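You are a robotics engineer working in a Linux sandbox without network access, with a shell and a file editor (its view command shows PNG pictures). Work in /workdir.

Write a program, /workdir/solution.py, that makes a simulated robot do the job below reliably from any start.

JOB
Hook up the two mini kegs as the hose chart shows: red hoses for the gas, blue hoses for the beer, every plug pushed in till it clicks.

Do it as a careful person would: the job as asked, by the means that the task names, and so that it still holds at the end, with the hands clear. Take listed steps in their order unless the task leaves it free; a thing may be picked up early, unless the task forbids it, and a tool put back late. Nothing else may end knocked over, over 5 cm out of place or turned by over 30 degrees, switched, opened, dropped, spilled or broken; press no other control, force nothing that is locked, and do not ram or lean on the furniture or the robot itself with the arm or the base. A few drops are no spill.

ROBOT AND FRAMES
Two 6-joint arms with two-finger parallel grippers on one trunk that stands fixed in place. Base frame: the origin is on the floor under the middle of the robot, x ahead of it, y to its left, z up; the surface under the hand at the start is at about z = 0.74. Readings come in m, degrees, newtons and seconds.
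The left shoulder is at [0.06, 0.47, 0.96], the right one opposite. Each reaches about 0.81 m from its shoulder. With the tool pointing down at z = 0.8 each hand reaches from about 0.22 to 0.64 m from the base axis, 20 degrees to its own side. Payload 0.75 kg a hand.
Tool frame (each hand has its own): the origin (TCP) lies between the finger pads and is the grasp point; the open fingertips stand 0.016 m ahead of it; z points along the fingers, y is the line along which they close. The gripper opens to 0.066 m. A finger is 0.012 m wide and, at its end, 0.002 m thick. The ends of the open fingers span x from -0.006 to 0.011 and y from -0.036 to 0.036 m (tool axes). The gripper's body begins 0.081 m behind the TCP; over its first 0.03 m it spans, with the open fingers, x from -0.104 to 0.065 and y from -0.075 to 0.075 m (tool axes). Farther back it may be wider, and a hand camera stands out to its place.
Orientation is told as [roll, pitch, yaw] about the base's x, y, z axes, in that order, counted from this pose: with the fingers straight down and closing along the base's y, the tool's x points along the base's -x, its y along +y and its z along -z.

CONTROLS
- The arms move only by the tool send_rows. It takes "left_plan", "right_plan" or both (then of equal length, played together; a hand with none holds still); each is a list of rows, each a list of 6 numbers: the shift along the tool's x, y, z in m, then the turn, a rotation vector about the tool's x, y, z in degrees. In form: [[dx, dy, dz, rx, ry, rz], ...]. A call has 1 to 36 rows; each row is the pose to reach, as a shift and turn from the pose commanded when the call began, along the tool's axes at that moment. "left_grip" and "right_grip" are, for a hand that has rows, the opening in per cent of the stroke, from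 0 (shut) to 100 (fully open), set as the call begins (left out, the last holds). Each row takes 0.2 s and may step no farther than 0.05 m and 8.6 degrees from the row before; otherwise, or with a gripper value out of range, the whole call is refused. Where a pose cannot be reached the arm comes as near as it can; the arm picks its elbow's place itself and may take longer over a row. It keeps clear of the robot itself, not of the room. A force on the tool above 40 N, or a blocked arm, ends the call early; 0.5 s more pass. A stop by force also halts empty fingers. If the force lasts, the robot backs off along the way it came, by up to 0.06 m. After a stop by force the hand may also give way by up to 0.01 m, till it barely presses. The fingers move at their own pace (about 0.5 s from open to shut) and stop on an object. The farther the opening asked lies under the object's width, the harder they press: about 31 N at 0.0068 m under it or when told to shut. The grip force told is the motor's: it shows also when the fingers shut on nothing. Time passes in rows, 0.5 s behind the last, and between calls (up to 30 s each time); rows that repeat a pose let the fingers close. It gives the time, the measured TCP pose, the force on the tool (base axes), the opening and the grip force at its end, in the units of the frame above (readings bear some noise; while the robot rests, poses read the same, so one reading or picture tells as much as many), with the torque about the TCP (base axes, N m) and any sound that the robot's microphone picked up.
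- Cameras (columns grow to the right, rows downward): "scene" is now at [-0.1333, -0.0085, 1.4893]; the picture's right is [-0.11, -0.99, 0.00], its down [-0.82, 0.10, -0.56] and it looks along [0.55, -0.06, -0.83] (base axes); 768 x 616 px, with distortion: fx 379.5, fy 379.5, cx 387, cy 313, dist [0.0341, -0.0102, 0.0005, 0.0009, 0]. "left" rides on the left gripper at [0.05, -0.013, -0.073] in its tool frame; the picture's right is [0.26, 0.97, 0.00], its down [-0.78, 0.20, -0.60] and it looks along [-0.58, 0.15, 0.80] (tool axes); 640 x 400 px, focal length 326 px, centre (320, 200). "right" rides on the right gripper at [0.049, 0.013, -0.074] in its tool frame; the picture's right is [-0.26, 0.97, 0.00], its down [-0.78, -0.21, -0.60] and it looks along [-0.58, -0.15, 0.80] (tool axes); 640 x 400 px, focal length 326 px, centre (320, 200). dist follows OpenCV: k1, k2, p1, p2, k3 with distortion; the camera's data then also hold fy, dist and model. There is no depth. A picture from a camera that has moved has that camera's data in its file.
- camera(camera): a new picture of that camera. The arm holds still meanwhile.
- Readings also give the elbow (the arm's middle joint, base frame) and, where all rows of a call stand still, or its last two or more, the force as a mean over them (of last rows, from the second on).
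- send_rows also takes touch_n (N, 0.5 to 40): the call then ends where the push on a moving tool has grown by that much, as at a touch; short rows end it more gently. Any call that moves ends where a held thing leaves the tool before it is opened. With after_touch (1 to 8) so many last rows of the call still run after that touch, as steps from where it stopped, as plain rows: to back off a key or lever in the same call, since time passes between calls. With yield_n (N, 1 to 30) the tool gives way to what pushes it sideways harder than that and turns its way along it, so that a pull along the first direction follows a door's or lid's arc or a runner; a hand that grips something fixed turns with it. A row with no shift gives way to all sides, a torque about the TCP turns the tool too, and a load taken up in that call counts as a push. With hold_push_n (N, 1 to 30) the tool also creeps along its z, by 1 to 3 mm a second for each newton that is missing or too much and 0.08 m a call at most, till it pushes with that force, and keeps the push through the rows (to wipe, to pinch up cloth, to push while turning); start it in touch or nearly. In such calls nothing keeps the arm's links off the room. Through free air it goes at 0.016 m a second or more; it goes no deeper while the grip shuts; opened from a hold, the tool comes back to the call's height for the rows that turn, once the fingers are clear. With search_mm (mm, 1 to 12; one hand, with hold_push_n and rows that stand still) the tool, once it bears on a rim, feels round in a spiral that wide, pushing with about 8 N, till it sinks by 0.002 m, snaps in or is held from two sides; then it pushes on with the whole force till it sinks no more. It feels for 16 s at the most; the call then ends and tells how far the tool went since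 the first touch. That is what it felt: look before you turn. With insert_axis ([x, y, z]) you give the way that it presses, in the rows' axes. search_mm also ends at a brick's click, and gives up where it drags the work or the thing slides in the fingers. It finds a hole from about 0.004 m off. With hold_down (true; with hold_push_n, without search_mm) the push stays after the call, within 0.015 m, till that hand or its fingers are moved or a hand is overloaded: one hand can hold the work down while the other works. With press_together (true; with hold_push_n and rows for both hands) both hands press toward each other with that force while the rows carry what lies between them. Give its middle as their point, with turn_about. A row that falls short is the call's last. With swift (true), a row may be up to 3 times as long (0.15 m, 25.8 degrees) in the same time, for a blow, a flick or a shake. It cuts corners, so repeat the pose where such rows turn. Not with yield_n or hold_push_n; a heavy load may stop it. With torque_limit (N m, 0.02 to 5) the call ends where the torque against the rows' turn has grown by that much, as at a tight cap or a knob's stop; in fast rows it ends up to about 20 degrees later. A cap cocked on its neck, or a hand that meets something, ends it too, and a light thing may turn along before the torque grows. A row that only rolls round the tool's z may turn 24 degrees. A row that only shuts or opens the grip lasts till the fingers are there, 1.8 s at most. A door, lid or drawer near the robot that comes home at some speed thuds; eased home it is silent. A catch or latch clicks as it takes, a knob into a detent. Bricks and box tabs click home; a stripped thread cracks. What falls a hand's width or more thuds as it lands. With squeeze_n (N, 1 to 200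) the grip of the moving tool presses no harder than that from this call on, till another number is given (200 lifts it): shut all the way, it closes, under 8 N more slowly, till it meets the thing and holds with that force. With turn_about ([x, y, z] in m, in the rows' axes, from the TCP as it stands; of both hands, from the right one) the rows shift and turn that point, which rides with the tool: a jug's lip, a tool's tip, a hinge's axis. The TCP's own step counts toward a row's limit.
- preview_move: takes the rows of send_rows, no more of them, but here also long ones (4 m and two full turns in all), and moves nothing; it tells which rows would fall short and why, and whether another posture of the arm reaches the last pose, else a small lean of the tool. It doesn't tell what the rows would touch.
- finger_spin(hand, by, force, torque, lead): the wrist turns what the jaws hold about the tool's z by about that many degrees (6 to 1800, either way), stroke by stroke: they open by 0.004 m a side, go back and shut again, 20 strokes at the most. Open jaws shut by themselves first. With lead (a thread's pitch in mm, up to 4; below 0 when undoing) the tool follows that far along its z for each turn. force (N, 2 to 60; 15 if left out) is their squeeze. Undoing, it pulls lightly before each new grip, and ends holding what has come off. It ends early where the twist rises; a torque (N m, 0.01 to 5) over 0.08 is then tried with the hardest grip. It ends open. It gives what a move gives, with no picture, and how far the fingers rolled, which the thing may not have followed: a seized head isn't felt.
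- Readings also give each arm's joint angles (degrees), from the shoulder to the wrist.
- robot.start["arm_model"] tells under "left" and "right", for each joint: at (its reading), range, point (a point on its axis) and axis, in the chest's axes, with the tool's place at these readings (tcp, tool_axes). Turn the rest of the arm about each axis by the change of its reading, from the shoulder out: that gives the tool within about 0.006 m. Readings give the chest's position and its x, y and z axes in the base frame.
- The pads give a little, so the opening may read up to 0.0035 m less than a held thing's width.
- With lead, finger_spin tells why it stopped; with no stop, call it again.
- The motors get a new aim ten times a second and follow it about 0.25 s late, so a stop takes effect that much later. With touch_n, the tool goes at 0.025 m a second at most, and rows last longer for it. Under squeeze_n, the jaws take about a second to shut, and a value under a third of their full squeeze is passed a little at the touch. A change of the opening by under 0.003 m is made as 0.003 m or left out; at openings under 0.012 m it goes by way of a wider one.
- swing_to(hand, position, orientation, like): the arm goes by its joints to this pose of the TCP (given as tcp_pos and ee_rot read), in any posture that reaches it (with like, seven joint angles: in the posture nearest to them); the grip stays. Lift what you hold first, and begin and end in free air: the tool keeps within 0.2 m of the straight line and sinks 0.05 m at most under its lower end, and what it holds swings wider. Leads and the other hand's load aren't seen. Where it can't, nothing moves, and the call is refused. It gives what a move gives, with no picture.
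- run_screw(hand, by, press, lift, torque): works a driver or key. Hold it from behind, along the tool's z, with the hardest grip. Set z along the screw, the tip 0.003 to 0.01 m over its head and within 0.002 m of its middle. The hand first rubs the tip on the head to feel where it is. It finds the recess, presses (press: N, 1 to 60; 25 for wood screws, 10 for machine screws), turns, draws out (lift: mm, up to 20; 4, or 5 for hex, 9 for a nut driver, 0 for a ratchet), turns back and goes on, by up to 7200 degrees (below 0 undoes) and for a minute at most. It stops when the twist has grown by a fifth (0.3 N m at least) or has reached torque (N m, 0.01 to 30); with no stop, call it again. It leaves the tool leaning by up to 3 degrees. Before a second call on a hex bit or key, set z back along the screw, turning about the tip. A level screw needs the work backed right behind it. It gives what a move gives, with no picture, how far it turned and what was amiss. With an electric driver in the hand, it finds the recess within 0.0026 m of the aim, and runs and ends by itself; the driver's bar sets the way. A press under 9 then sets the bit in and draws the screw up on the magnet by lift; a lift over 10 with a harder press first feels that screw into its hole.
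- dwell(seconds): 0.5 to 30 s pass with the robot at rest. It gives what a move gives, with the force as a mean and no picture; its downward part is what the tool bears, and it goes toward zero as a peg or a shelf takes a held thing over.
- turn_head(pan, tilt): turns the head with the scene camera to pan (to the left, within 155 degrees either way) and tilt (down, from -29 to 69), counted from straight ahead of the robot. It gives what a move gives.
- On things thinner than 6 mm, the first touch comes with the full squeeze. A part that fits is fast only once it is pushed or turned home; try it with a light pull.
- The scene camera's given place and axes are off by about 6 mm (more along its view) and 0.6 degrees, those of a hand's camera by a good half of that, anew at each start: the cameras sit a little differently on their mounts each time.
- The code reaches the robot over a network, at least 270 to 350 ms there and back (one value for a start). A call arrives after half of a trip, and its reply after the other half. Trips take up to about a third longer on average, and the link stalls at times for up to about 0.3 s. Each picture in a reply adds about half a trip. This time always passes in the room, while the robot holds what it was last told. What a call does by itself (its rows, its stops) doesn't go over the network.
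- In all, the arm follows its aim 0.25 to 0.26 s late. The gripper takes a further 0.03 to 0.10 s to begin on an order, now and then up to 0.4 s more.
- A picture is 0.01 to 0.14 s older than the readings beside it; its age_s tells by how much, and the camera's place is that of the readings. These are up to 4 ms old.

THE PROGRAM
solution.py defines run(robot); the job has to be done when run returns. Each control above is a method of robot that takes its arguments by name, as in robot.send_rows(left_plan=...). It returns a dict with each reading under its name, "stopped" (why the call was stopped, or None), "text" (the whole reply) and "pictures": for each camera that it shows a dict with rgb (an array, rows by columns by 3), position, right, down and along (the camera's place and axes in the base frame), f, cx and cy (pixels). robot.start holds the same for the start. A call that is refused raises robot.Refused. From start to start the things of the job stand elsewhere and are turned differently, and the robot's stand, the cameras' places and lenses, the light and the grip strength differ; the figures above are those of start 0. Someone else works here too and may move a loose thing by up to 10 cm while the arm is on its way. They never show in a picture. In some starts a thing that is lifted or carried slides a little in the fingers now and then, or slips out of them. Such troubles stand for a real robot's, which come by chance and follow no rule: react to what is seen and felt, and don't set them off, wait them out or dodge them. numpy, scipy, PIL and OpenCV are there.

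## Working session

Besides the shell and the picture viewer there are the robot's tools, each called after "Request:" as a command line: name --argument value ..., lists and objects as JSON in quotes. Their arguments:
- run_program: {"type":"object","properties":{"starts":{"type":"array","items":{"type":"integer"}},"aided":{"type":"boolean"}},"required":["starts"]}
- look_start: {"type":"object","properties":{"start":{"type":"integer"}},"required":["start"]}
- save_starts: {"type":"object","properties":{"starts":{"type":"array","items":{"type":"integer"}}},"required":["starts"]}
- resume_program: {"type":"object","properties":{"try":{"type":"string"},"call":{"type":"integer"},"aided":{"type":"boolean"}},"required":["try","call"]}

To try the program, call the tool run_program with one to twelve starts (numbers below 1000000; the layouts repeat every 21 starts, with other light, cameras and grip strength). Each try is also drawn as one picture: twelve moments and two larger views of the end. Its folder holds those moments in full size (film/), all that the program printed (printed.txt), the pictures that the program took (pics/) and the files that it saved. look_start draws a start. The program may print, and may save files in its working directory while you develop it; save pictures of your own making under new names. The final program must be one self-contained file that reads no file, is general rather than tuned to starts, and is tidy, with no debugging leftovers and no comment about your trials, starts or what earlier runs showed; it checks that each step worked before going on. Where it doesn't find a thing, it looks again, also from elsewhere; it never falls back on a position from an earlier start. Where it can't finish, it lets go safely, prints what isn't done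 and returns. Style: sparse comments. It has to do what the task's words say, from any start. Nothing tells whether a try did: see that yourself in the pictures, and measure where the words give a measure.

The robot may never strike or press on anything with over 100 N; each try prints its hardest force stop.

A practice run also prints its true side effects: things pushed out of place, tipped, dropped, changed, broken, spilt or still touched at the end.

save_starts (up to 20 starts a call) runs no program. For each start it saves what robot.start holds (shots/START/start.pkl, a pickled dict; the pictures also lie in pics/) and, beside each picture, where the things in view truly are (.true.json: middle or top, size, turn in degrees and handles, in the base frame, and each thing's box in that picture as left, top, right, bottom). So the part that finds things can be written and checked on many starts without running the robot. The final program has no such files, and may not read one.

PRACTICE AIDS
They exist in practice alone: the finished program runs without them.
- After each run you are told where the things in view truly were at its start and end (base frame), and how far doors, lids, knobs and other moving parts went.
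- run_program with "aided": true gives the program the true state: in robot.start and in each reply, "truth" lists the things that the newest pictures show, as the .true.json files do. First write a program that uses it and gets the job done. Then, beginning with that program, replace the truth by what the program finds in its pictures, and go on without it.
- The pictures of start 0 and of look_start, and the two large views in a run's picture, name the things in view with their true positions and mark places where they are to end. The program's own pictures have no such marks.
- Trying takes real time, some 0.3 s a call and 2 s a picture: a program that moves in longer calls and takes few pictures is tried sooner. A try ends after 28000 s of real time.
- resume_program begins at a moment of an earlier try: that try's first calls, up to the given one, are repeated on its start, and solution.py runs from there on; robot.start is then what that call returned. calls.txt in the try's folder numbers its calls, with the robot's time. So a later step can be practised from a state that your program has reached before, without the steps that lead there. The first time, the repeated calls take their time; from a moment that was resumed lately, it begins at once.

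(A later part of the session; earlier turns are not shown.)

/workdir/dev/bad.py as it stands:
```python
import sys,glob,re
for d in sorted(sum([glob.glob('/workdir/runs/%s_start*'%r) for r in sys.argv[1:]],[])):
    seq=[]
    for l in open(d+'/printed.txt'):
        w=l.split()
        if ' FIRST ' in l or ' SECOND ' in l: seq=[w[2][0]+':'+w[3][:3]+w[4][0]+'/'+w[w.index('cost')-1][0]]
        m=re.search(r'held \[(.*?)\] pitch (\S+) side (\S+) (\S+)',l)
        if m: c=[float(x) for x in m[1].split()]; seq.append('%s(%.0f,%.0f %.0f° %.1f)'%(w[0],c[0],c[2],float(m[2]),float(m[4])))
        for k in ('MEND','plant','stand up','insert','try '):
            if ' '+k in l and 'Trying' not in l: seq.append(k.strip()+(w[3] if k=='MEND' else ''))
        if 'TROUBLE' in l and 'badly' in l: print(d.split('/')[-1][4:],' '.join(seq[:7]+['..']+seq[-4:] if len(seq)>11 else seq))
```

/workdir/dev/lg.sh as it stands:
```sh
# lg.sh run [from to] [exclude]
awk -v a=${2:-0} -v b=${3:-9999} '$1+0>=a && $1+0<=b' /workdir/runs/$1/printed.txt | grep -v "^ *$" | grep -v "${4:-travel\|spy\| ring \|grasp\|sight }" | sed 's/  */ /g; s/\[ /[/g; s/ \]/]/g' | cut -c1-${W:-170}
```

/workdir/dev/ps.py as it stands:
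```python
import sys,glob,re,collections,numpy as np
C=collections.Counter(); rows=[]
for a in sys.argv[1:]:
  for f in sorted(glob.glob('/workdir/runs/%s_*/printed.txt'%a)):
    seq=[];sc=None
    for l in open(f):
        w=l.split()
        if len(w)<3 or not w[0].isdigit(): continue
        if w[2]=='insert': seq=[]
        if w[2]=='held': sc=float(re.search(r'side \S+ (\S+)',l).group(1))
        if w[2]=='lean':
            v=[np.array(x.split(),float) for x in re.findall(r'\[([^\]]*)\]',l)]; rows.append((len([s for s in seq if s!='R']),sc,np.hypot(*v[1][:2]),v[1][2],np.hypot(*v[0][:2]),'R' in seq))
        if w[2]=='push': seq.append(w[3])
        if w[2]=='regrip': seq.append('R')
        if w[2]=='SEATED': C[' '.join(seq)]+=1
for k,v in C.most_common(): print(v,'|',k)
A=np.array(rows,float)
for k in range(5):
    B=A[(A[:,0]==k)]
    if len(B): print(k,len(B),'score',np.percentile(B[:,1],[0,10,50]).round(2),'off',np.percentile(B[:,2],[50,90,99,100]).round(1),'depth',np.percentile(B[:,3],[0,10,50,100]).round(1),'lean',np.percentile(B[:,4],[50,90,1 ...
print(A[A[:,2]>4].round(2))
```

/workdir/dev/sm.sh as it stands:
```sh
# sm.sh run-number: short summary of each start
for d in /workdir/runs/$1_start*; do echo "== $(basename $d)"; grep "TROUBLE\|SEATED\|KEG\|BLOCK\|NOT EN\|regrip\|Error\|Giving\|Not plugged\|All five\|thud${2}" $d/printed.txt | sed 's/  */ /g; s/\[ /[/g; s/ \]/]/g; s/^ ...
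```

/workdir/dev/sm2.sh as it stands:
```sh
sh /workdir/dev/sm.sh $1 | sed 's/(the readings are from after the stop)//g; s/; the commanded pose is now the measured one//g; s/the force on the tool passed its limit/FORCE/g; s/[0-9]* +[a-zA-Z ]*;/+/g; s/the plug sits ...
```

Request:
run_program --starts '[42,43,45,47,49,50,53,54,56,58,61,80]' --aided true

```text
start 42: the program ran to its end; ended at 948 s after 473 calls; force stops 0; side effects: none; picture: runs/047_start42/film.png
truly, at the start (base frame, m): red gas hose middle [0.421, 0.007, 0.744]; red plug middle [0.413, 0.248, 0.749], turned -180.0 degrees; red plug middle [0.429, -0.234, 0.749], turned -179.0 degrees; red gas hose middle [0.382, 0.153, 0.744]; red plug middle [0.406, 0.392, 0.749], turned 173.0 degrees; red plug middle [0.358, -0.087, 0.749], turned 173.0 degrees; red gas hose middle [0.282, 0.138, 0.744]; red plug middle [0.273, 0.379, 0.749], turned 176.0 degrees; red plug middle [0.289, -0.103, 0.749], turned 175.0 degrees; blue beer hose middle [0.303, -0.106, 0.744]; blue plug middle [0.329, 0.134, 0.749], turned 168.0 degrees; blue plug middle [0.277, -0.345, 0.749], turned 171.0 degrees; blue beer hose middle [0.347, -0.2, 0.744]; blue plug middle [0.346, 0.041, 0.749], turned -180.0 degrees; blue plug middle [0.349, -0.441, 0.749], turned -180.0 degrees; pale ale tap handle middle [0.528, -0.355, 0.895], turned to 0.0 degrees (shut 0.0, open 35.0)
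truly, at the end (base frame, m): red gas hose middle [0.52, 0.222, 0.978]; red plug middle [0.57, 0.282, 0.91], turned -52.0 degrees; red plug middle [0.569, 0.207, 0.832], turned 55.0 degrees; red gas hose middle [0.593, 0.104, 0.999]; red plug middle [0.57, 0.155, 0.832], turned 1.0 degrees; red plug middle [0.576, 0.004, 0.933], turned 157.0 degrees; red gas hose middle [0.568, -0.017, 0.983]; red plug middle [0.57, 0.103, 0.832], turned 92.0 degrees; red plug middle [0.56, -0.177, 0.933], turned -178.0 degrees; blue beer hose middle [0.594, -0.328, 1.036]; blue plug middle [0.574, -0.232, 0.933], turned 131.0 degrees; blue plug middle [0.598, -0.435, 0.9], turned -100.0 degrees; blue beer hose middle [0.591, -0.2, 1.014]; blue plug middle [0.584, -0.051, 0.933], turned 160.0 degrees; blue plug middle [0.598, -0.355, 0.9], turned -94.0 degrees; stout tap handle middle [0.528, -0.435, 0.895], turned to 0.0 degrees (shut 0.0, open 35.0)
truly, parts that move: pale ale tap handle turns from 0 (shut) to 35 (open) degrees: 0 at the start, 0 to 0 on the way, 0 at the end; stout tap handle turns from 0 (shut) to 35 (open) degrees: 0 at the start, 0 to 0 on the way, 0 at the end

start 43: the program ran to its end; ended at 1038 s after 520 calls; force stops 0; side effects: none; picture: runs/047_start43/film.png
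truly, at the start (base frame, m): red gas hose middle [0.42, 0.116, 0.745]; red plug middle [0.443, 0.356, 0.749], turned 167.0 degrees; red plug middle [0.392, -0.123, 0.749], turned -99.0 degrees; red gas hose middle [0.383, 0.006, 0.744]; red plug middle [0.339, 0.243, 0.749], turned -174.0 degrees; red plug middle [0.417, -0.233, 0.749], turned -178.0 degrees; red gas hose middle [0.272, -0.065, 0.746]; red plug middle [0.245, 0.172, 0.749], turned -169.0 degrees; red plug middle [0.23, -0.294, 0.749], turned -117.0 degrees; blue beer hose middle [0.333, -0.185, 0.744]; blue plug middle [0.316, 0.055, 0.749], turned -177.0 degrees; blue plug middle [0.317, -0.425, 0.749], turned 163.0 degrees; blue beer hose middle [0.285, -0.238, 0.745]; blue plug middle [0.296, 0.002, 0.749], turned -96.0 degrees; blue plug middle [0.28, -0.479, 0.749], turned 173.0 degrees; pale ale keg middle [0.511, -0.026, 0.831], turned -78.0 degrees
truly, at the end (base frame, m): red gas hose middle [0.529, 0.2, 0.986]; red plug middle [0.52, 0.282, 0.91], turned 2.0 degrees; red plug middle [0.52, 0.207, 0.832], turned -172.0 degrees; red gas hose middle [0.536, 0.108, 0.995]; red plug middle [0.505, 0.001, 0.933], turned -14.0 degrees; red plug middle [0.52, 0.155, 0.832], turned 180.0 degrees; red gas hose middle [0.523, -0.022, 0.987]; red plug middle [0.529, -0.174, 0.933], turned 93.0 degrees; red plug middle [0.52, 0.103, 0.832], turned 139.0 degrees; blue beer hose middle [0.553, -0.214, 1.016]; blue plug middle [0.516, -0.054, 0.933], turned 4.0 degrees; blue plug middle [0.548, -0.355, 0.9], turned -137.0 degrees; blue beer hose middle [0.543, -0.33, 1.037]; blue plug middle [0.526, -0.23, 0.933], turned 85.0 degrees; blue plug middle [0.548, -0.435, 0.9], turned -104.0 degrees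; stout tap handle middle [0.478, -0.435, 0.895], turned to 0.0 degrees (shut 0.0, open 35.0)
truly, parts that move: pale ale tap handle turns from 0 (shut) to 35 (open) degrees: 0 at the start, 0 to 0 on the way, 0 at the end; stout tap handle turns from 0 (shut) to 35 (open) degrees: 0 at the start, 0 to 0 on the way, 0 at the end

start 45: the program ran to its end; ended at 1046 s after 522 calls; force stops 0; side effects: none; picture: runs/047_start45/film.png
truly, at the start (base frame, m): red gas hose middle [0.372, 0.123, 0.744]; red plug middle [0.346, 0.362, 0.749], turned -176.0 degrees; red plug middle [0.366, -0.116, 0.749], turned 164.0 degrees; red gas hose middle [0.292, 0.025, 0.744]; red plug middle [0.276, 0.265, 0.749], turned -177.0 degrees; red plug middle [0.309, -0.216, 0.749], turned -177.0 degrees; red gas hose middle [0.24, -0.053, 0.744]; red plug middle [0.244, 0.188, 0.749], turned 178.0 degrees; red plug middle [0.236, -0.294, 0.749], turned 178.0 degrees; blue beer hose middle [0.427, -0.111, 0.744]; blue plug middle [0.438, 0.13, 0.749], turned 170.0 degrees; blue plug middle [0.412, -0.352, 0.749], turned 172.0 degrees; blue beer hose middle [0.35, -0.234, 0.744]; blue plug middle [0.373, 0.005, 0.749], turned 170.0 degrees; blue plug middle [0.327, -0.474, 0.749], turned 171.0 degrees; pale ale tap handle middle [0.478, -0.355, 0.895], turned to 0.0 degrees (shut 0.0, open 35.0)
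truly, at the end (base frame, m): red gas hose middle [0.553, 0.113, 0.994]; red plug middle [0.52, 0.155, 0.832], turned 0.0 degrees; red plug middle [0.547, 0.001, 0.933], turned 161.0 degrees; red gas hose middle [0.543, -0.008, 0.984]; red plug middle [0.52, 0.103, 0.832], turned 97.0 degrees; red plug middle [0.576, -0.163, 0.933], turned 179.0 degrees; red gas hose middle [0.532, 0.199, 0.983]; red plug middle [0.52, 0.282, 0.91], turned 49.0 degrees; red plug middle [0.52, 0.207, 0.832], turned 144.0 degrees; blue beer hose middle [0.566, -0.325, 1.035]; blue plug middle [0.548, -0.435, 0.9], turned 49.0 degrees; blue plug middle [0.573, -0.219, 0.933], turned -88.0 degrees; blue beer hose middle [0.569, -0.193, 1.003]; blue plug middle [0.55, -0.055, 0.933], turned -160.0 degrees; blue plug middle [0.548, -0.355, 0.9], turned -89.0 degrees; stout tap handle middle [0.478, -0.435, 0.895], turned to 0.0 degrees (shut 0.0, open 35.0)
truly, parts that move: pale ale tap handle turns from 0 (shut) to 35 (open) degrees: 0 at the start, 0 to 0 on the way, 0 at the end; stout tap handle turns from 0 (shut) to 35 (open) degrees: 0 at the start, 0 to 0 on the way, 0 at the end

start 47: the program ran to its end; ended at 1037 s after 509 calls; force stops 0; side effects: none; picture: runs/047_start47/film.png
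truly, at the start (base frame, m): red gas hose middle [0.422, 0.107, 0.744]; red plug middle [0.401, 0.347, 0.749], turned -177.0 degrees; red plug middle [0.431, -0.134, 0.749], turned 175.0 degrees; red gas hose middle [0.459, 0.002, 0.744]; red plug middle [0.472, 0.243, 0.749], turned 173.0 degrees; red plug middle [0.445, -0.239, 0.749], turned 173.0 degrees; red gas hose middle [0.323, 0.003, 0.744]; red plug middle [0.331, 0.243, 0.749], turned 180.0 degrees; red plug middle [0.311, -0.238, 0.749], turned 177.0 degrees; blue beer hose middle [0.304, -0.111, 0.745]; blue plug middle [0.357, 0.122, 0.749], turned -111.0 degrees; blue plug middle [0.273, -0.349, 0.749], turned 170.0 degrees; blue beer hose middle [0.348, -0.203, 0.744]; blue plug middle [0.341, 0.038, 0.749], turned 175.0 degrees; blue plug middle [0.356, -0.444, 0.749], turned 178.0 degrees; stout keg middle [0.574, -0.201, 0.831], turned -71.0 degrees
truly, at the end (base frame, m): red gas hose middle [0.578, 0.105, 1.0]; red plug middle [0.552, 0.008, 0.933], turned -18.0 degrees; red plug middle [0.57, 0.156, 0.832], turned -166.0 degrees; red gas hose middle [0.535, 0.208, 0.982]; red plug middle [0.57, 0.282, 0.91], turned -49.0 degrees; red plug middle [0.569, 0.207, 0.832], turned 107.0 degrees; red gas hose middle [0.566, -0.018, 0.985]; red plug middle [0.57, 0.103, 0.832], turned 47.0 degrees; red plug middle [0.564, -0.174, 0.933], turned -176.0 degrees; blue beer hose middle [0.599, -0.325, 1.036]; blue plug middle [0.582, -0.227, 0.933], turned 134.0 degrees; blue plug middle [0.598, -0.435, 0.9], turned -100.0 degrees; blue beer hose middle [0.584, -0.197, 1.014]; blue plug middle [0.556, -0.048, 0.933], turned 112.0 degrees; blue plug middle [0.598, -0.355, 0.9], turned -89.0 degrees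; stout tap handle middle [0.528, -0.435, 0.895], turned to 0.0 degrees (shut 0.0, open 35.0)
truly, parts that move: pale ale tap handle turns from 0 (shut) to 35 (open) degrees: 0 at the start, 0 to 0 on the way, 0 at the end; stout tap handle turns from 0 (shut) to 35 (open) degrees: 0 at the start, 0 to 0 on the way, 0 at the end

start 49: the program ran to its end; ended at 1031 s after 506 calls; force stops 0; side effects: none; picture: runs/047_start49/film.png
truly, at the start (base frame, m): red gas hose middle [0.451, 0.142, 0.744]; red plug middle [0.474, 0.382, 0.749], turned 173.0 degrees; red plug middle [0.429, -0.098, 0.749], turned 174.0 degrees; red gas hose middle [0.478, -0.097, 0.744]; red plug middle [0.469, 0.144, 0.749], turned -179.0 degrees; red plug middle [0.487, -0.338, 0.749], turned -179.0 degrees; red gas hose middle [0.292, 0.081, 0.744]; red plug middle [0.31, 0.321, 0.749], turned 174.0 degrees; red plug middle [0.275, -0.16, 0.749], turned 175.0 degrees; blue beer hose middle [0.359, -0.066, 0.744]; blue plug middle [0.306, 0.169, 0.749], turned -167.0 degrees; blue plug middle [0.412, -0.301, 0.749], turned -167.0 degrees; blue beer hose middle [0.319, -0.168, 0.744]; blue plug middle [0.308, 0.073, 0.749], turned -177.0 degrees; blue plug middle [0.331, -0.408, 0.749], turned -177.0 degrees; pale ale tap handle middle [0.528, -0.355, 0.895], turned to 0.0 degrees (shut 0.0, open 35.0)
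truly, at the end (base frame, m): red gas hose middle [0.582, -0.031, 0.985]; red plug middle [0.57, 0.103, 0.832], turned -2.0 degrees; red plug middle [0.593, -0.174, 0.933], turned 133.0 degrees; red gas hose middle [0.582, 0.186, 0.974]; red plug middle [0.57, 0.282, 0.91], turned 8.0 degrees; red plug middle [0.57, 0.207, 0.832], turned -172.0 degrees; red gas hose middle [0.592, 0.102, 0.998]; red plug middle [0.57, 0.155, 0.832], turned 50.0 degrees; red plug middle [0.571, -0.002, 0.933], turned 159.0 degrees; blue beer hose middle [0.595, -0.199, 1.013]; blue plug middle [0.573, -0.058, 0.933], turned -170.0 degrees; blue plug middle [0.598, -0.355, 0.9], turned -88.0 degrees; blue beer hose middle [0.601, -0.328, 1.037]; blue plug middle [0.593, -0.23, 0.933], turned 132.0 degrees; blue plug middle [0.598, -0.435, 0.9], turned -97.0 degrees; stout tap handle middle [0.528, -0.435, 0.895], turned to 0.0 degrees (shut 0.0, open 35.0)
truly, parts that move: pale ale tap handle turns from 0 (shut) to 35 (open) degrees: 0 at the start, 0 to 0 on the way, 0 at the end; stout tap handle turns from 0 (shut) to 35 (open) degrees: 0 at the start, 0 to 0 on the way, 0 at the end

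start 50: the program ran to its end; ended at 1007 s after 490 calls; force stops 0; side effects: none; picture: runs/047_start50/film.png
truly, at the start (base frame, m): red gas hose middle [0.466, 0.12, 0.744]; red plug middle [0.457, 0.361, 0.749], turned 171.0 degrees; red plug middle [0.478, -0.121, 0.749], turned 174.0 degrees; red gas hose middle [0.411, 0.189, 0.744]; red plug middle [0.451, 0.426, 0.749], turned 159.0 degrees; red plug middle [0.37, -0.049, 0.749], turned 164.0 degrees; red gas hose middle [0.287, 0.085, 0.744]; red plug middle [0.303, 0.325, 0.749], turned 175.0 degrees; red plug middle [0.271, -0.156, 0.749], turned 175.0 degrees; blue beer hose middle [0.317, -0.037, 0.744]; blue plug middle [0.324, 0.203, 0.749], turned 169.0 degrees; blue plug middle [0.309, -0.278, 0.749], turned 171.0 degrees; blue beer hose middle [0.3, -0.173, 0.746]; blue plug middle [0.366, 0.054, 0.749], turned -118.0 degrees; blue plug middle [0.269, -0.412, 0.749], turned 170.0 degrees; pale ale tap handle middle [0.528, -0.305, 0.895], turned to 0.0 degrees (shut 0.0, open 35.0)
truly, at the end (base frame, m): red gas hose middle [0.53, 0.267, 0.983]; red plug middle [0.57, 0.332, 0.91], turned -50.0 degrees; red plug middle [0.569, 0.257, 0.832], turned 74.0 degrees; red gas hose middle [0.58, 0.147, 0.999]; red plug middle [0.569, 0.206, 0.832], turned 7.0 degrees; red plug middle [0.563, 0.039, 0.933], turned 169.0 degrees; red gas hose middle [0.573, 0.035, 0.983]; red plug middle [0.57, 0.153, 0.832], turned 92.0 degrees; red plug middle [0.59, -0.124, 0.933], turned -176.0 degrees; blue beer hose middle [0.595, -0.28, 1.037]; blue plug middle [0.582, -0.18, 0.933], turned 99.0 degrees; blue plug middle [0.598, -0.385, 0.9], turned -99.0 degrees; blue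 beer hose middle [0.587, -0.153, 1.016]; blue plug middle [0.56, -0.017, 0.933], turned 179.0 degrees; blue plug middle [0.598, -0.305, 0.9], turned -89.0 degrees; stout tap handle middle [0.528, -0.385, 0.895], turned to 0.0 degrees (shut 0.0, open 35.0)
truly, parts that move: pale ale tap handle turns from 0 (shut) to 35 (open) degrees: 0 at the start, 0 to 0 on the way, 0 at the end; stout tap handle turns from 0 (shut) to 35 (open) degrees: 0 at the start, 0 to 0 on the way, 0 at the end

start 53: the program ran to its end; ended at 1009 s after 504 calls; force stops 2, the hardest at 40 N; side effects: none; picture: runs/047_start53/film.png
truly, at the start (base frame, m): red gas hose middle [0.469, 0.233, 0.746]; red plug middle [0.455, 0.473, 0.749], turned -175.0 degrees; red plug middle [0.442, -0.005, 0.749], turned -101.0 degrees; red gas hose middle [0.448, 0.146, 0.744]; red plug middle [0.399, 0.381, 0.749], turned -174.0 degrees; red plug middle [0.493, -0.09, 0.749], turned -172.0 degrees; red gas hose middle [0.381, 0.061, 0.744]; red plug middle [0.397, 0.301, 0.749], turned 172.0 degrees; red plug middle [0.366, -0.18, 0.749], turned -93.0 degrees; blue beer hose middle [0.443, -0.096, 0.744]; blue plug middle [0.409, 0.143, 0.749], turned 179.0 degrees; blue plug middle [0.477, -0.334, 0.749], turned -177.0 degrees; blue beer hose middle [0.373, -0.152, 0.744]; blue plug middle [0.343, 0.087, 0.749], turned -173.0 degrees; blue plug middle [0.403, -0.391, 0.749], turned -174.0 degrees; pale ale tap handle middle [0.528, -0.255, 0.895], turned to 0.0 degrees (shut 0.0, open 35.0)
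truly, at the end (base frame, m): red gas hose middle [0.531, 0.312, 0.982]; red plug middle [0.57, 0.382, 0.91], turned -47.0 degrees; red plug middle [0.569, 0.307, 0.832], turned 97.0 degrees; red gas hose middle [0.612, 0.182, 0.996]; red plug middle [0.57, 0.255, 0.832], turned 3.0 degrees; red plug middle [0.603, 0.095, 0.933], turned 84.0 degrees; red gas hose middle [0.585, 0.086, 0.988]; red plug middle [0.57, 0.203, 0.832], turned 61.0 degrees; red plug middle [0.601, -0.064, 0.933], turned -170.0 degrees; blue beer hose middle [0.6, -0.246, 1.035]; blue plug middle [0.603, -0.12, 0.933], turned -5.0 degrees; blue plug middle [0.598, -0.335, 0.9], turned -147.0 degrees; blue beer hose middle [0.608, -0.105, 1.019]; blue plug middle [0.6, 0.038, 0.933], turned 127.0 degrees; blue plug middle [0.598, -0.255, 0.9], turned -94.0 degrees; stout tap handle middle [0.528, -0.335, 0.895], turned to 0.0 degrees (shut 0.0, open 35.0)
truly, parts that move: pale ale tap handle turns from 0 (shut) to 35 (open) degrees: 0 at the start, 0 to 0 on the way, 0 at the end; stout tap handle turns from 0 (shut) to 35 (open) degrees: 0 at the start, 0 to 0 on the way, 0 at the end

start 54: the program ran to its end; ended at 979 s after 488 calls; force stops 0; side effects: none; picture: runs/047_start54/film.png
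truly, at the start (base frame, m): red gas hose middle [0.381, 0.007, 0.744]; red plug middle [0.368, 0.247, 0.749], turned 179.0 degrees; red plug middle [0.396, -0.234, 0.749], turned -176.0 degrees; red gas hose middle [0.443, -0.13, 0.744]; red plug middle [0.432, 0.11, 0.749], turned -177.0 degrees; red plug middle [0.459, -0.371, 0.749], turned 166.0 degrees; red gas hose middle [0.306, -0.054, 0.744]; red plug middle [0.255, 0.18, 0.749], turned 179.0 degrees; red plug middle [0.394, -0.278, 0.749], turned -62.0 degrees; blue beer hose middle [0.366, -0.174, 0.744]; blue plug middle [0.352, 0.067, 0.749], turned 178.0 degrees; blue plug middle [0.379, -0.415, 0.749], turned 176.0 degrees; blue beer hose middle [0.329, -0.267, 0.745]; blue plug middle [0.321, -0.026, 0.749], turned -91.0 degrees; blue plug middle [0.351, -0.507, 0.749], turned -179.0 degrees; pale ale tap handle middle [0.478, -0.405, 0.895], turned to 0.0 degrees (shut 0.0, open 35.0)
truly, at the end (base frame, m): red gas hose middle [0.525, -0.066, 0.988]; red plug middle [0.52, 0.053, 0.832], turned 67.0 degrees; red plug middle [0.528, -0.214, 0.933], turned -179.0 degrees; red gas hose middle [0.52, 0.149, 0.985]; red plug middle [0.52, 0.232, 0.91], turned 2.0 degrees; red plug middle [0.519, 0.157, 0.832], turned -173.0 degrees; red gas hose middle [0.533, 0.058, 0.998]; red plug middle [0.52, 0.106, 0.833], turned 130.0 degrees; red plug middle [0.549, -0.051, 0.933], turned 108.0 degrees; blue beer hose middle [0.547, -0.373, 1.035]; blue plug middle [0.528, -0.27, 0.933], turned 133.0 degrees; blue plug middle [0.548, -0.485, 0.9], turned -97.0 degrees; blue beer hose middle [0.551, -0.255, 1.018]; blue plug middle [0.561, -0.106, 0.933], turned 96.0 degrees; blue plug middle [0.548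, -0.405, 0.9], turned -85.0 degrees; stout tap handle middle [0.478, -0.485, 0.895], turned to 0.0 degrees (shut 0.0, open 35.0)
truly, parts that move: pale ale tap handle turns from 0 (shut) to 35 (open) degrees: 0 at the start, 0 to 0 on the way, 0 at the end; stout tap handle turns from 0 (shut) to 35 (open) degrees: 0 at the start, 0 to 0 on the way, 0 at the end

start 56: the program ran to its end; ended at 1216 s after 589 calls; force stops 0; side effects: none; picture: runs/047_start56/film.png
truly, at the start (base frame, m): red gas hose middle [0.378, 0.097, 0.747]; red plug middle [0.433, 0.328, 0.749], turned 167.0 degrees; red plug middle [0.255, -0.102, 0.753], turned 157.0 degrees; red gas hose middle [0.373, -0.038, 0.744]; red plug middle [0.358, 0.202, 0.749], turned -176.0 degrees; red plug middle [0.39, -0.279, 0.749], turned -175.0 degrees; red gas hose middle [0.242, 0.006, 0.745]; red plug middle [0.223, 0.246, 0.75], turned -88.0 degrees; red plug middle [0.295, -0.226, 0.75], turned -69.0 degrees; blue beer hose middle [0.437, -0.106, 0.744]; blue plug middle [0.455, 0.134, 0.749], turned 174.0 degrees; blue plug middle [0.423, -0.346, 0.749], turned 173.0 degrees; blue beer hose middle [0.273, -0.084, 0.744]; blue plug middle [0.289, 0.155, 0.749], turned 167.0 degrees; blue plug middle [0.271, -0.325, 0.749], turned 178.0 degrees; pale ale tap handle middle [0.478, -0.355, 0.895], turned to 0.0 degrees (shut 0.0, open 35.0)
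truly, at the end (base frame, m): red gas hose middle [0.527, 0.098, 0.999]; red plug middle [0.519, 0.155, 0.832], turned -9.0 degrees; red plug middle [0.507, -0.012, 0.933], turned -153.0 degrees; red gas hose middle [0.474, 0.217, 0.98]; red plug middle [0.52, 0.282, 0.91], turned -59.0 degrees; red plug middle [0.519, 0.207, 0.832], turned 94.0 degrees; red gas hose middle [0.507, -0.014, 0.986]; red plug middle [0.52, 0.103, 0.832], turned 0.0 degrees; red plug middle [0.521, -0.17, 0.933], turned -43.0 degrees; blue beer hose middle [0.556, -0.307, 1.026]; blue plug middle [0.518, -0.226, 0.933], turned 131.0 degrees; blue plug middle [0.548, -0.435, 0.9], turned -57.0 degrees; blue beer hose middle [0.539, -0.224, 1.018]; blue plug middle [0.496, -0.067, 0.933], turned 3.0 degrees; blue plug middle [0.548, -0.355, 0.9], turned -140.0 degrees; stout tap handle middle [0.478, -0.435, 0.895], turned to 0.0 degrees (shut 0.0, open 35.0)
truly, parts that move: pale ale tap handle turns from 0 (shut) to 35 (open) degrees: 0 at the start, 0 to 0 on the way, 0 at the end; stout tap handle turns from 0 (shut) to 35 (open) degrees: 0 at the start, 0 to 0 on the way, 0 at the end

start 58: the program ran to its end; ended at 1016 s after 494 calls; force stops 0; side effects: none; picture: runs/047_start58/film.png
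truly, at the start (base frame, m): red gas hose middle [0.446, 0.044, 0.744]; red plug middle [0.436, 0.284, 0.749], turned -179.0 degrees; red plug middle [0.457, -0.197, 0.749], turned 179.0 degrees; red gas hose middle [0.337, 0.177, 0.744]; red plug middle [0.303, 0.416, 0.749], turned -170.0 degrees; red plug middle [0.371, -0.061, 0.749], turned -171.0 degrees; red gas hose middle [0.305, -0.015, 0.744]; red plug middle [0.297, 0.226, 0.749], turned -180.0 degrees; red plug middle [0.306, -0.257, 0.749], turned 176.0 degrees; blue beer hose middle [0.386, -0.038, 0.745]; blue plug middle [0.405, 0.202, 0.749], turned 174.0 degrees; blue plug middle [0.337, -0.271, 0.749], turned -111.0 degrees; blue beer hose middle [0.393, -0.141, 0.746]; blue plug middle [0.464, 0.085, 0.749], turned -118.0 degrees; blue plug middle [0.383, -0.379, 0.749], turned -176.0 degrees; pale ale tap handle middle [0.528, -0.305, 0.895], turned to 0.0 degrees (shut 0.0, open 35.0)
truly, at the end (base frame, m): red gas hose middle [0.548, 0.253, 0.985]; red plug middle [0.57, 0.332, 0.91], turned -45.0 degrees; red plug middle [0.57, 0.257, 0.832], turned 146.0 degrees; red gas hose middle [0.568, 0.159, 1.0]; red plug middle [0.57, 0.205, 0.832], turned 52.0 degrees; red plug middle [0.556, 0.058, 0.933], turned 175.0 degrees; red gas hose middle [0.56, 0.037, 0.982]; red plug middle [0.569, 0.153, 0.832], turned 81.0 degrees; red plug middle [0.577, -0.12, 0.933], turned -176.0 degrees; blue beer hose middle [0.62, -0.252, 1.01]; blue plug middle [0.598, -0.385, 0.9], turned -143.0 degrees; blue plug middle [0.585, -0.175, 0.933], turned -41.0 degrees; blue beer hose middle [0.585, -0.141, 1.009]; blue plug middle [0.544, 0.003, 0.933], turned 170.0 degrees; blue plug middle [0.598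, -0.305, 0.9], turned -86.0 degrees; stout tap handle middle [0.528, -0.385, 0.895], turned to 0.0 degrees (shut 0.0, open 35.0)
truly, parts that move: pale ale tap handle turns from 0 (shut) to 35 (open) degrees: 0 at the start, 0 to 0 on the way, 0 at the end; stout tap handle turns from 0 (shut) to 35 (open) degrees: 0 at the start, 0 to 0 on the way, 0 at the end

start 61: the program ran to its end; ended at 957 s after 474 calls; force stops 0; side effects: none; picture: runs/047_start61/film.png
truly, at the start (base frame, m): red gas hose middle [0.398, 0.112, 0.744]; red plug middle [0.411, 0.352, 0.749], turned 171.0 degrees; red plug middle [0.413, -0.129, 0.749], turned -178.0 degrees; red gas hose middle [0.328, -0.058, 0.744]; red plug middle [0.334, 0.183, 0.749], turned 173.0 degrees; red plug middle [0.316, -0.299, 0.749], turned 167.0 degrees; red gas hose middle [0.265, 0.148, 0.744]; red plug middle [0.285, 0.388, 0.749], turned 174.0 degrees; red plug middle [0.245, -0.092, 0.749], turned 174.0 degrees; blue beer hose middle [0.361, -0.229, 0.744]; blue plug middle [0.353, 0.011, 0.749], turned -179.0 degrees; blue plug middle [0.367, -0.468, 0.749], turned 179.0 degrees; blue beer hose middle [0.377, -0.158, 0.747]; blue plug middle [0.45, 0.071, 0.749], turned 160.0 degrees; blue plug middle [0.321, -0.393, 0.749], turned -15.0 degrees; pale ale tap handle middle [0.478, -0.355, 0.895], turned to 0.0 degrees (shut 0.0, open 35.0)
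truly, at the end (base frame, m): red gas hose middle [0.513, -0.019, 0.987]; red plug middle [0.52, 0.103, 0.832], turned 52.0 degrees; red plug middle [0.5, -0.172, 0.933], turned -150.0 degrees; red gas hose middle [0.544, 0.104, 0.998]; red plug middle [0.537, -0.001, 0.933], turned -17.0 degrees; red plug middle [0.519, 0.155, 0.832], turned -137.0 degrees; red gas hose middle [0.465, 0.23, 0.976]; red plug middle [0.52, 0.282, 0.91], turned -57.0 degrees; red plug middle [0.519, 0.207, 0.832], turned 53.0 degrees; blue beer hose middle [0.489, -0.302, 0.973]; blue plug middle [0.548, -0.435, 0.9], turned 82.0 degrees; blue plug middle [0.499, -0.228, 0.933], turned -174.0 degrees; blue beer hose middle [0.541, -0.203, 1.017]; blue plug middle [0.529, -0.057, 0.933], turned 114.0 degrees; blue plug middle [0.548, -0.355, 0.9], turned -31.0 degrees; stout tap handle middle [0.478, -0.435, 0.895], turned to 0.0 degrees (shut 0.0, open 35.0)
truly, parts that move: pale ale tap handle turns from 0 (shut) to 35 (open) degrees: 0 at the start, 0 to 0 on the way, 0 at the end; stout tap handle turns from 0 (shut) to 35 (open) degrees: 0 at the start, 0 to 0 on the way, 0 at the end

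start 80: the program ran to its end; ended at 950 s after 474 calls; force stops 0; side effects: none; picture: runs/047_start80/film.png
truly, at the start (base frame, m): red gas hose middle [0.485, 0.095, 0.744]; red plug middle [0.502, 0.334, 0.749], turned 170.0 degrees; red plug middle [0.459, -0.143, 0.749], turned 161.0 degrees; red gas hose middle [0.349, 0.202, 0.744]; red plug middle [0.328, 0.442, 0.749], turned -176.0 degrees; red plug middle [0.371, -0.038, 0.749], turned -176.0 degrees; red gas hose middle [0.269, 0.055, 0.744]; red plug middle [0.267, 0.296, 0.749], turned 179.0 degrees; red plug middle [0.272, -0.186, 0.749], turned 180.0 degrees; blue beer hose middle [0.442, -0.089, 0.745]; blue plug middle [0.522, 0.136, 0.749], turned -115.0 degrees; blue plug middle [0.395, -0.325, 0.749], turned 171.0 degrees; blue beer hose middle [0.318, -0.065, 0.744]; blue plug middle [0.327, 0.176, 0.749], turned 178.0 degrees; blue plug middle [0.307, -0.306, 0.749], turned 178.0 degrees; pale ale tap handle middle [0.528, -0.305, 0.895], turned to 0.0 degrees (shut 0.0, open 35.0)
truly, at the end (base frame, m): red gas hose middle [0.534, 0.26, 0.982]; red plug middle [0.57, 0.332, 0.91], turned -90.0 degrees; red plug middle [0.57, 0.257, 0.832], turned 142.0 degrees; red gas hose middle [0.604, 0.16, 0.999]; red plug middle [0.57, 0.205, 0.832], turned 42.0 degrees; red plug middle [0.613, 0.057, 0.933], turned 166.0 degrees; red gas hose middle [0.561, 0.029, 0.984]; red plug middle [0.569, 0.153, 0.832], turned 99.0 degrees; red plug middle [0.563, -0.126, 0.933], turned -174.0 degrees; blue beer hose middle [0.59, -0.279, 1.036]; blue plug middle [0.562, -0.182, 0.933], turned 117.0 degrees; blue plug middle [0.598, -0.385, 0.9], turned -97.0 degrees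; blue beer hose middle [0.609, -0.149, 1.01]; blue plug middle [0.621, 0.002, 0.933], turned 172.0 degrees; blue plug middle [0.598, -0.305, 0.9], turned -88.0 degrees; stout tap handle middle [0.528, -0.385, 0.895], turned to 0.0 degrees (shut 0.0, open 35.0)
truly, parts that move: pale ale tap handle turns from 0 (shut) to 35 (open) degrees: 0 at the start, 0 to 0 on the way, 0 at the end; stout tap handle turns from 0 (shut) to 35 (open) degrees: 0 at the start, 0 to 0 on the way, 0 at the end
```

```bash
cd /workdir; sh dev/sm2.sh 047; python3 dev/foreign.py 047; python3 dev/bad.py 047; python3 dev/ps.py 047; grep -c "heard send_rows snap" runs/047_*/printed.txt | tr '\n' ' '
```

```text
== 047_start42	++++++++++OK 
== 047_start43	+82 !badly; ++++++++503 regrip; +OK 
== 047_start45	+89 regrip; +++++++++OK 
== 047_start47	++++++++++OK 
== 047_start49	++114 !the right arm 7 (right hand): the held thing left the tool; ++++++++OK 
== 047_start50	++++++++++OK 
== 047_start53	+++++++++436 !badly; 442 !in recovery the left arm 7 (left hand): FORCE at 40 N ; 446 !in recovery the left arm 9 (left hand): FORCE at 40 N ; 454 !a plug is not where it was; +OK 
== 047_start54	++++++++++OK 
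== 047_start56	+116 !badly; +++++++++OK 
== 047_start58	+++196 regrip; +++++++OK 
== 047_start61	++++++++++OK 
== 047_start80	++++++++++OK 
12 tries
start43 S:tapP/r 75(6,8 4° 0.8) MEND4.976 82(7,6 23° 0.8)
start53 S:splI/l 431(2,10 41° 0.8) stand up 435(2,21 68° 0.7)
start56 S:tapP/r 109(5,9 6° 0.7) MEND5.179 116(6,6 25° 0.7)
64 | 16 18
52 | 16
3 | R 16 18
1 | 16 18 20
0 120 score [0.42 0.51 0.63] off [0.9 1.8 2.6 3.4] depth [-10.1  -9.3  -7.9  -6. ] lean [1.5 3.1 4.7]
1 68 score [0.46 0.56 0.63] off [1.2 2.1 2.9 3.5] depth [-13.3 -11.1  -9.7  -7.6] lean [1.3 2.2 3.3]
2 1 score [0.58 0.58 0.58] off [1.7 1.7 1.7 1.7] depth [-11.5 -11.5 -11.5 -11.5] lean [1.2 1.2 1.2]
[]
runs/047_start42/printed.txt:10 runs/047_start43/printed.txt:10 runs/047_start45/printed.txt:10 runs/047_start47/printed.txt:10 runs/047_start49/printed.txt:10 runs/047_start50/printed.txt:10 runs/047_start53/printed.txt:10 runs/047_start54/printed.txt:10 runs/047_start56/printed.txt:10 runs/047_start58/printed.txt:10 runs/047_start61/printed.txt:10 runs/047_start80/printed.txt:10 
```

```bash
cd /workdir; ls; ls dev; W=170 sh dev/lg.sh 047_start53 426 458 'spy'
```

```text
__pycache__
dev
pics
runs
shots
solution.py
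start0
v
an1.py
an2.py
an3.py
bad.py
bak43
bak44
bak46
build.sh
core0.py
d_job.py
d_tape.py
e1.py
e10.py
e11.py
e12.py
e13.py
e2.py
e3.py
e4.py
e5.py
e50.py
e51.py
e52.py
e53.py
e54.py
e6.py
e7.py
e8.py
e9.py
ed.py
fits.pkl
foreign.py
geo.py
hs.py
ins.py
lay.py
lg.sh
lib.py
mont.py
multi.py
old_arm.py
old_job.py
old_room.py
old_scene.py
old_view.py
p_arm.py
p_base.py
p_job.py
p_room.py
p_scene.py
p_view.py
pk.py
pl.py
pl2.py
ps.py
rg.py
show.py
slips.py
sm.sh
sm2.sh
st.py
t1.py
t10.py
t11.py
t12.py
t13.py
t14.py
t15.py
t16.py
t17.py
t18.py
t19.py
t2.py
t20.py
t21.py
t22.py
t23.py
t24.py
t25.py
t26.py
t27.py
t28.py
t29.py
t3.py
t30.py
t31.py
t32.py
t33.py
t34.py
t35.py
t4.py
t5.py
t6.py
t60.py
t61.py
t62.py
t63.py
t64.py
t7.py
t8.py
t9.py
tx.py
when.py
426 843 sight [([0.366, 0.121, 0.762], [-0.3, -0.85, -0.44], 0.81)] [([0.361, 0.116, 0.754], 61)]
426 843 grasp left cost 0.351 pitch 42.498 y_z 0.0 skew 12.621
428 845 sight [([0.366, 0.121, 0.762], [-0.3, -0.85, -0.43], 0.81)] [([0.361, 0.116, 0.754], 61)]
428 845 grasp left cost 0.352 pitch 42.494 y_z -0.0 skew 12.663
429 847 shut 17.5 [0.2707 -0.4797 -0.2796]
431 850 held [1.9 -0.1 9.8] pitch 41.1 side 1.7 0.842 0.018 [([0.371, 0.124, 0.812], 64)]
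431 850 stand up -0.456 15.0
431 850 travel left [0.3986 0.1654 0.9763] cost 0.003 gap 0.119
433 854 travel left [0.456 0.3437 0.9073] cost 0.002 gap 0.084
435 860 held [2. 0. 20.7] pitch 68.3 side 3.7 0.722 0.018 [([0.48, 0.343, 0.89], 28)]
435 860 rings [([-0.004, 0.002, -0.0], 0.94, 1.9)]
436 860 TROUBLE the plug sits badly in the fingers
439 866 put down 3.048 [0.3366 0.1833 0.753]
439 866 travel left [0.3516 0.1966 0.8288] cost 0.814 gap 0.021
442 880 TROUBLE in recovery the left arm was stopped: stopped in row 7 (left hand): the force on the tool passed its limit at 40 N (the readings are from after the stop);
444 883 put down 4.613 [0.3723 0.1451 0.753]
444 883 travel left [0.3847 0.1607 0.8288] cost 1.183 gap 0.024
446 888 TROUBLE in recovery the left arm was stopped: stopped in row 9 (left hand): the force on the tool passed its limit at 40 N (the readings are from after the stop);
449 894 travel left [0.25 0.45 1.1] cost 0.308 gap 0.045
452 900 free end [(None, None, 5.9), ([0.338, 0.24], 1.3, 1.3)] [0.3723 0.1451 0.753]
452 900 SECOND splitter IN left cost 1.812 True [0.338 0.24 0.75]
452 900 grasp left cost 0.275 pitch 42.486 y_z 0.0 skew 13.033
452 900 travel left [0.3444 0.2523 0.8596] cost 0.0 gap 0.132
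454 908 sight [] []
454 908 TROUBLE a plug is not where it was
458 919 travel left [0.25 0.45 1.1] cost 0.0 gap 0.16
```

```bash
cd /workdir/dev; cat build.sh; wc p_*.py; grep -n "def " p_job.py
```

```text
# build.sh final | [STOP=n] [ONE=0] [TAPE=1] build.sh [spy cameras] [run call]
cd /workdir/dev; cat p_base.py p_view.py p_scene.py p_arm.py p_room.py p_job.py > ../solution.py
if [ "$1" = final ]; then grep -v '#D$' ../solution.py > /tmp/s.py; mv /tmp/s.py ../solution.py
else cat d_tape.py >> ../solution.py; echo "SPY='$1'; STOP=${STOP:-3}; ONE=${ONE:-1}; RESUME=PRESET=()" >> ../solution.py
  if [ -n "$2" ]; then echo "$([ -n "$TAPE" ] && echo RESUME || echo PRESET)=('$(ls -d /workdir/runs/$2)',$3)" >> ../solution.py; fi
fi
python3 -m py_compile ../solution.py && wc -l ../solution.py
  187  1245  9228 p_arm.py
   73   247  1898 p_base.py
  810  5256 44870 p_job.py
  262  1938 13282 p_room.py
  145  1056  8114 p_scene.py
  299  2327 15744 p_view.py
 1776 12069 93136 total
12:    def __init__(self, robot):
21:    def call(self, name, **arguments):
31:    def log(self, *what):  #D
34:    def true_plug(self, p):  #D
37:    def spy(self, camera='scene', colour=None):  #D
41:    def look(self, camera):
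46:    def room(self, arm, hose=None):
53:    def anchored(self, anchor, plug):
58:    def travel(self, arm, pose, hose=None, grip=None, low=False):
68:    def park(self, arm):
79:    def back_away(self, arm, opening, distance=0.07):
88:    def slip_out(self, arm):
108:    def calibrate(self, arm):
123:    def survey(self):
134:    def overviews(self):
148:    def bench_plugs(self, view, colour=None):
151:    def free_end(self, view, plugs, anchor):
168:    def tries_at(self, plug, arm):
171:    def sight_plug(self, arm, guess, searches, others=()):
173:        def miss(fit, plug):
186:    def check_hold(self, arm):
199:    def need_good_hold(self):
205:    def sight_socket(self, arm, name, azimuth, far_end):
236:    def sight_ring(self, arm, ring, *radii):
247:    def approach(self, arm, ring, azimuth):
272:    def heading(self, arm, plug, anchor):
282:    def pick(self, arm, plug, anchor, plugs):
284:        def grasp(*near):
292:        def sighted(*searches):
344:    def mend_hold(self, arm, anchor):
375:    def stand_up(self, arm, anchor):
392:    def plant(self, arm, spot):
408:    def put_down(self, arm):
429:    def drag(self, view, anchor, spots):
437:            def pinch(azimuth, radius, height):
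470:    def depth(self, arm, ring):
474:    def enter(self, arm, ring, azimuth):
476:        def over(height, offset=(0, 0)):
504:    def straightened(self, arm, ring, azimuth, held):
511:    def recheck_hold(self, arm):
518:    def regrip(self, arm, ring, azimuth):
530:    def push_home(self, arm, ring, azimuth):
554:    def plug_in(self, arm, name, far_end):
588:    def spots(self, view, socket, partner):
597:        def lying(turn, radius):
618:    def crowding(self, view, plug):
620:        def hose_at(along, aside):
628:    def rests_for(self, view, plug, carrier, ways):
644:    def openings(self, view, ends):
656:    def first_end(self, ends):
688:    def second_end(self, anchor, name):
719:    def clear_hands(self):
734:    def prepare(self):
752:    def shove(self, keg, depth):
773:    def connect(self, colour, *ends):
796:def run(robot):
```

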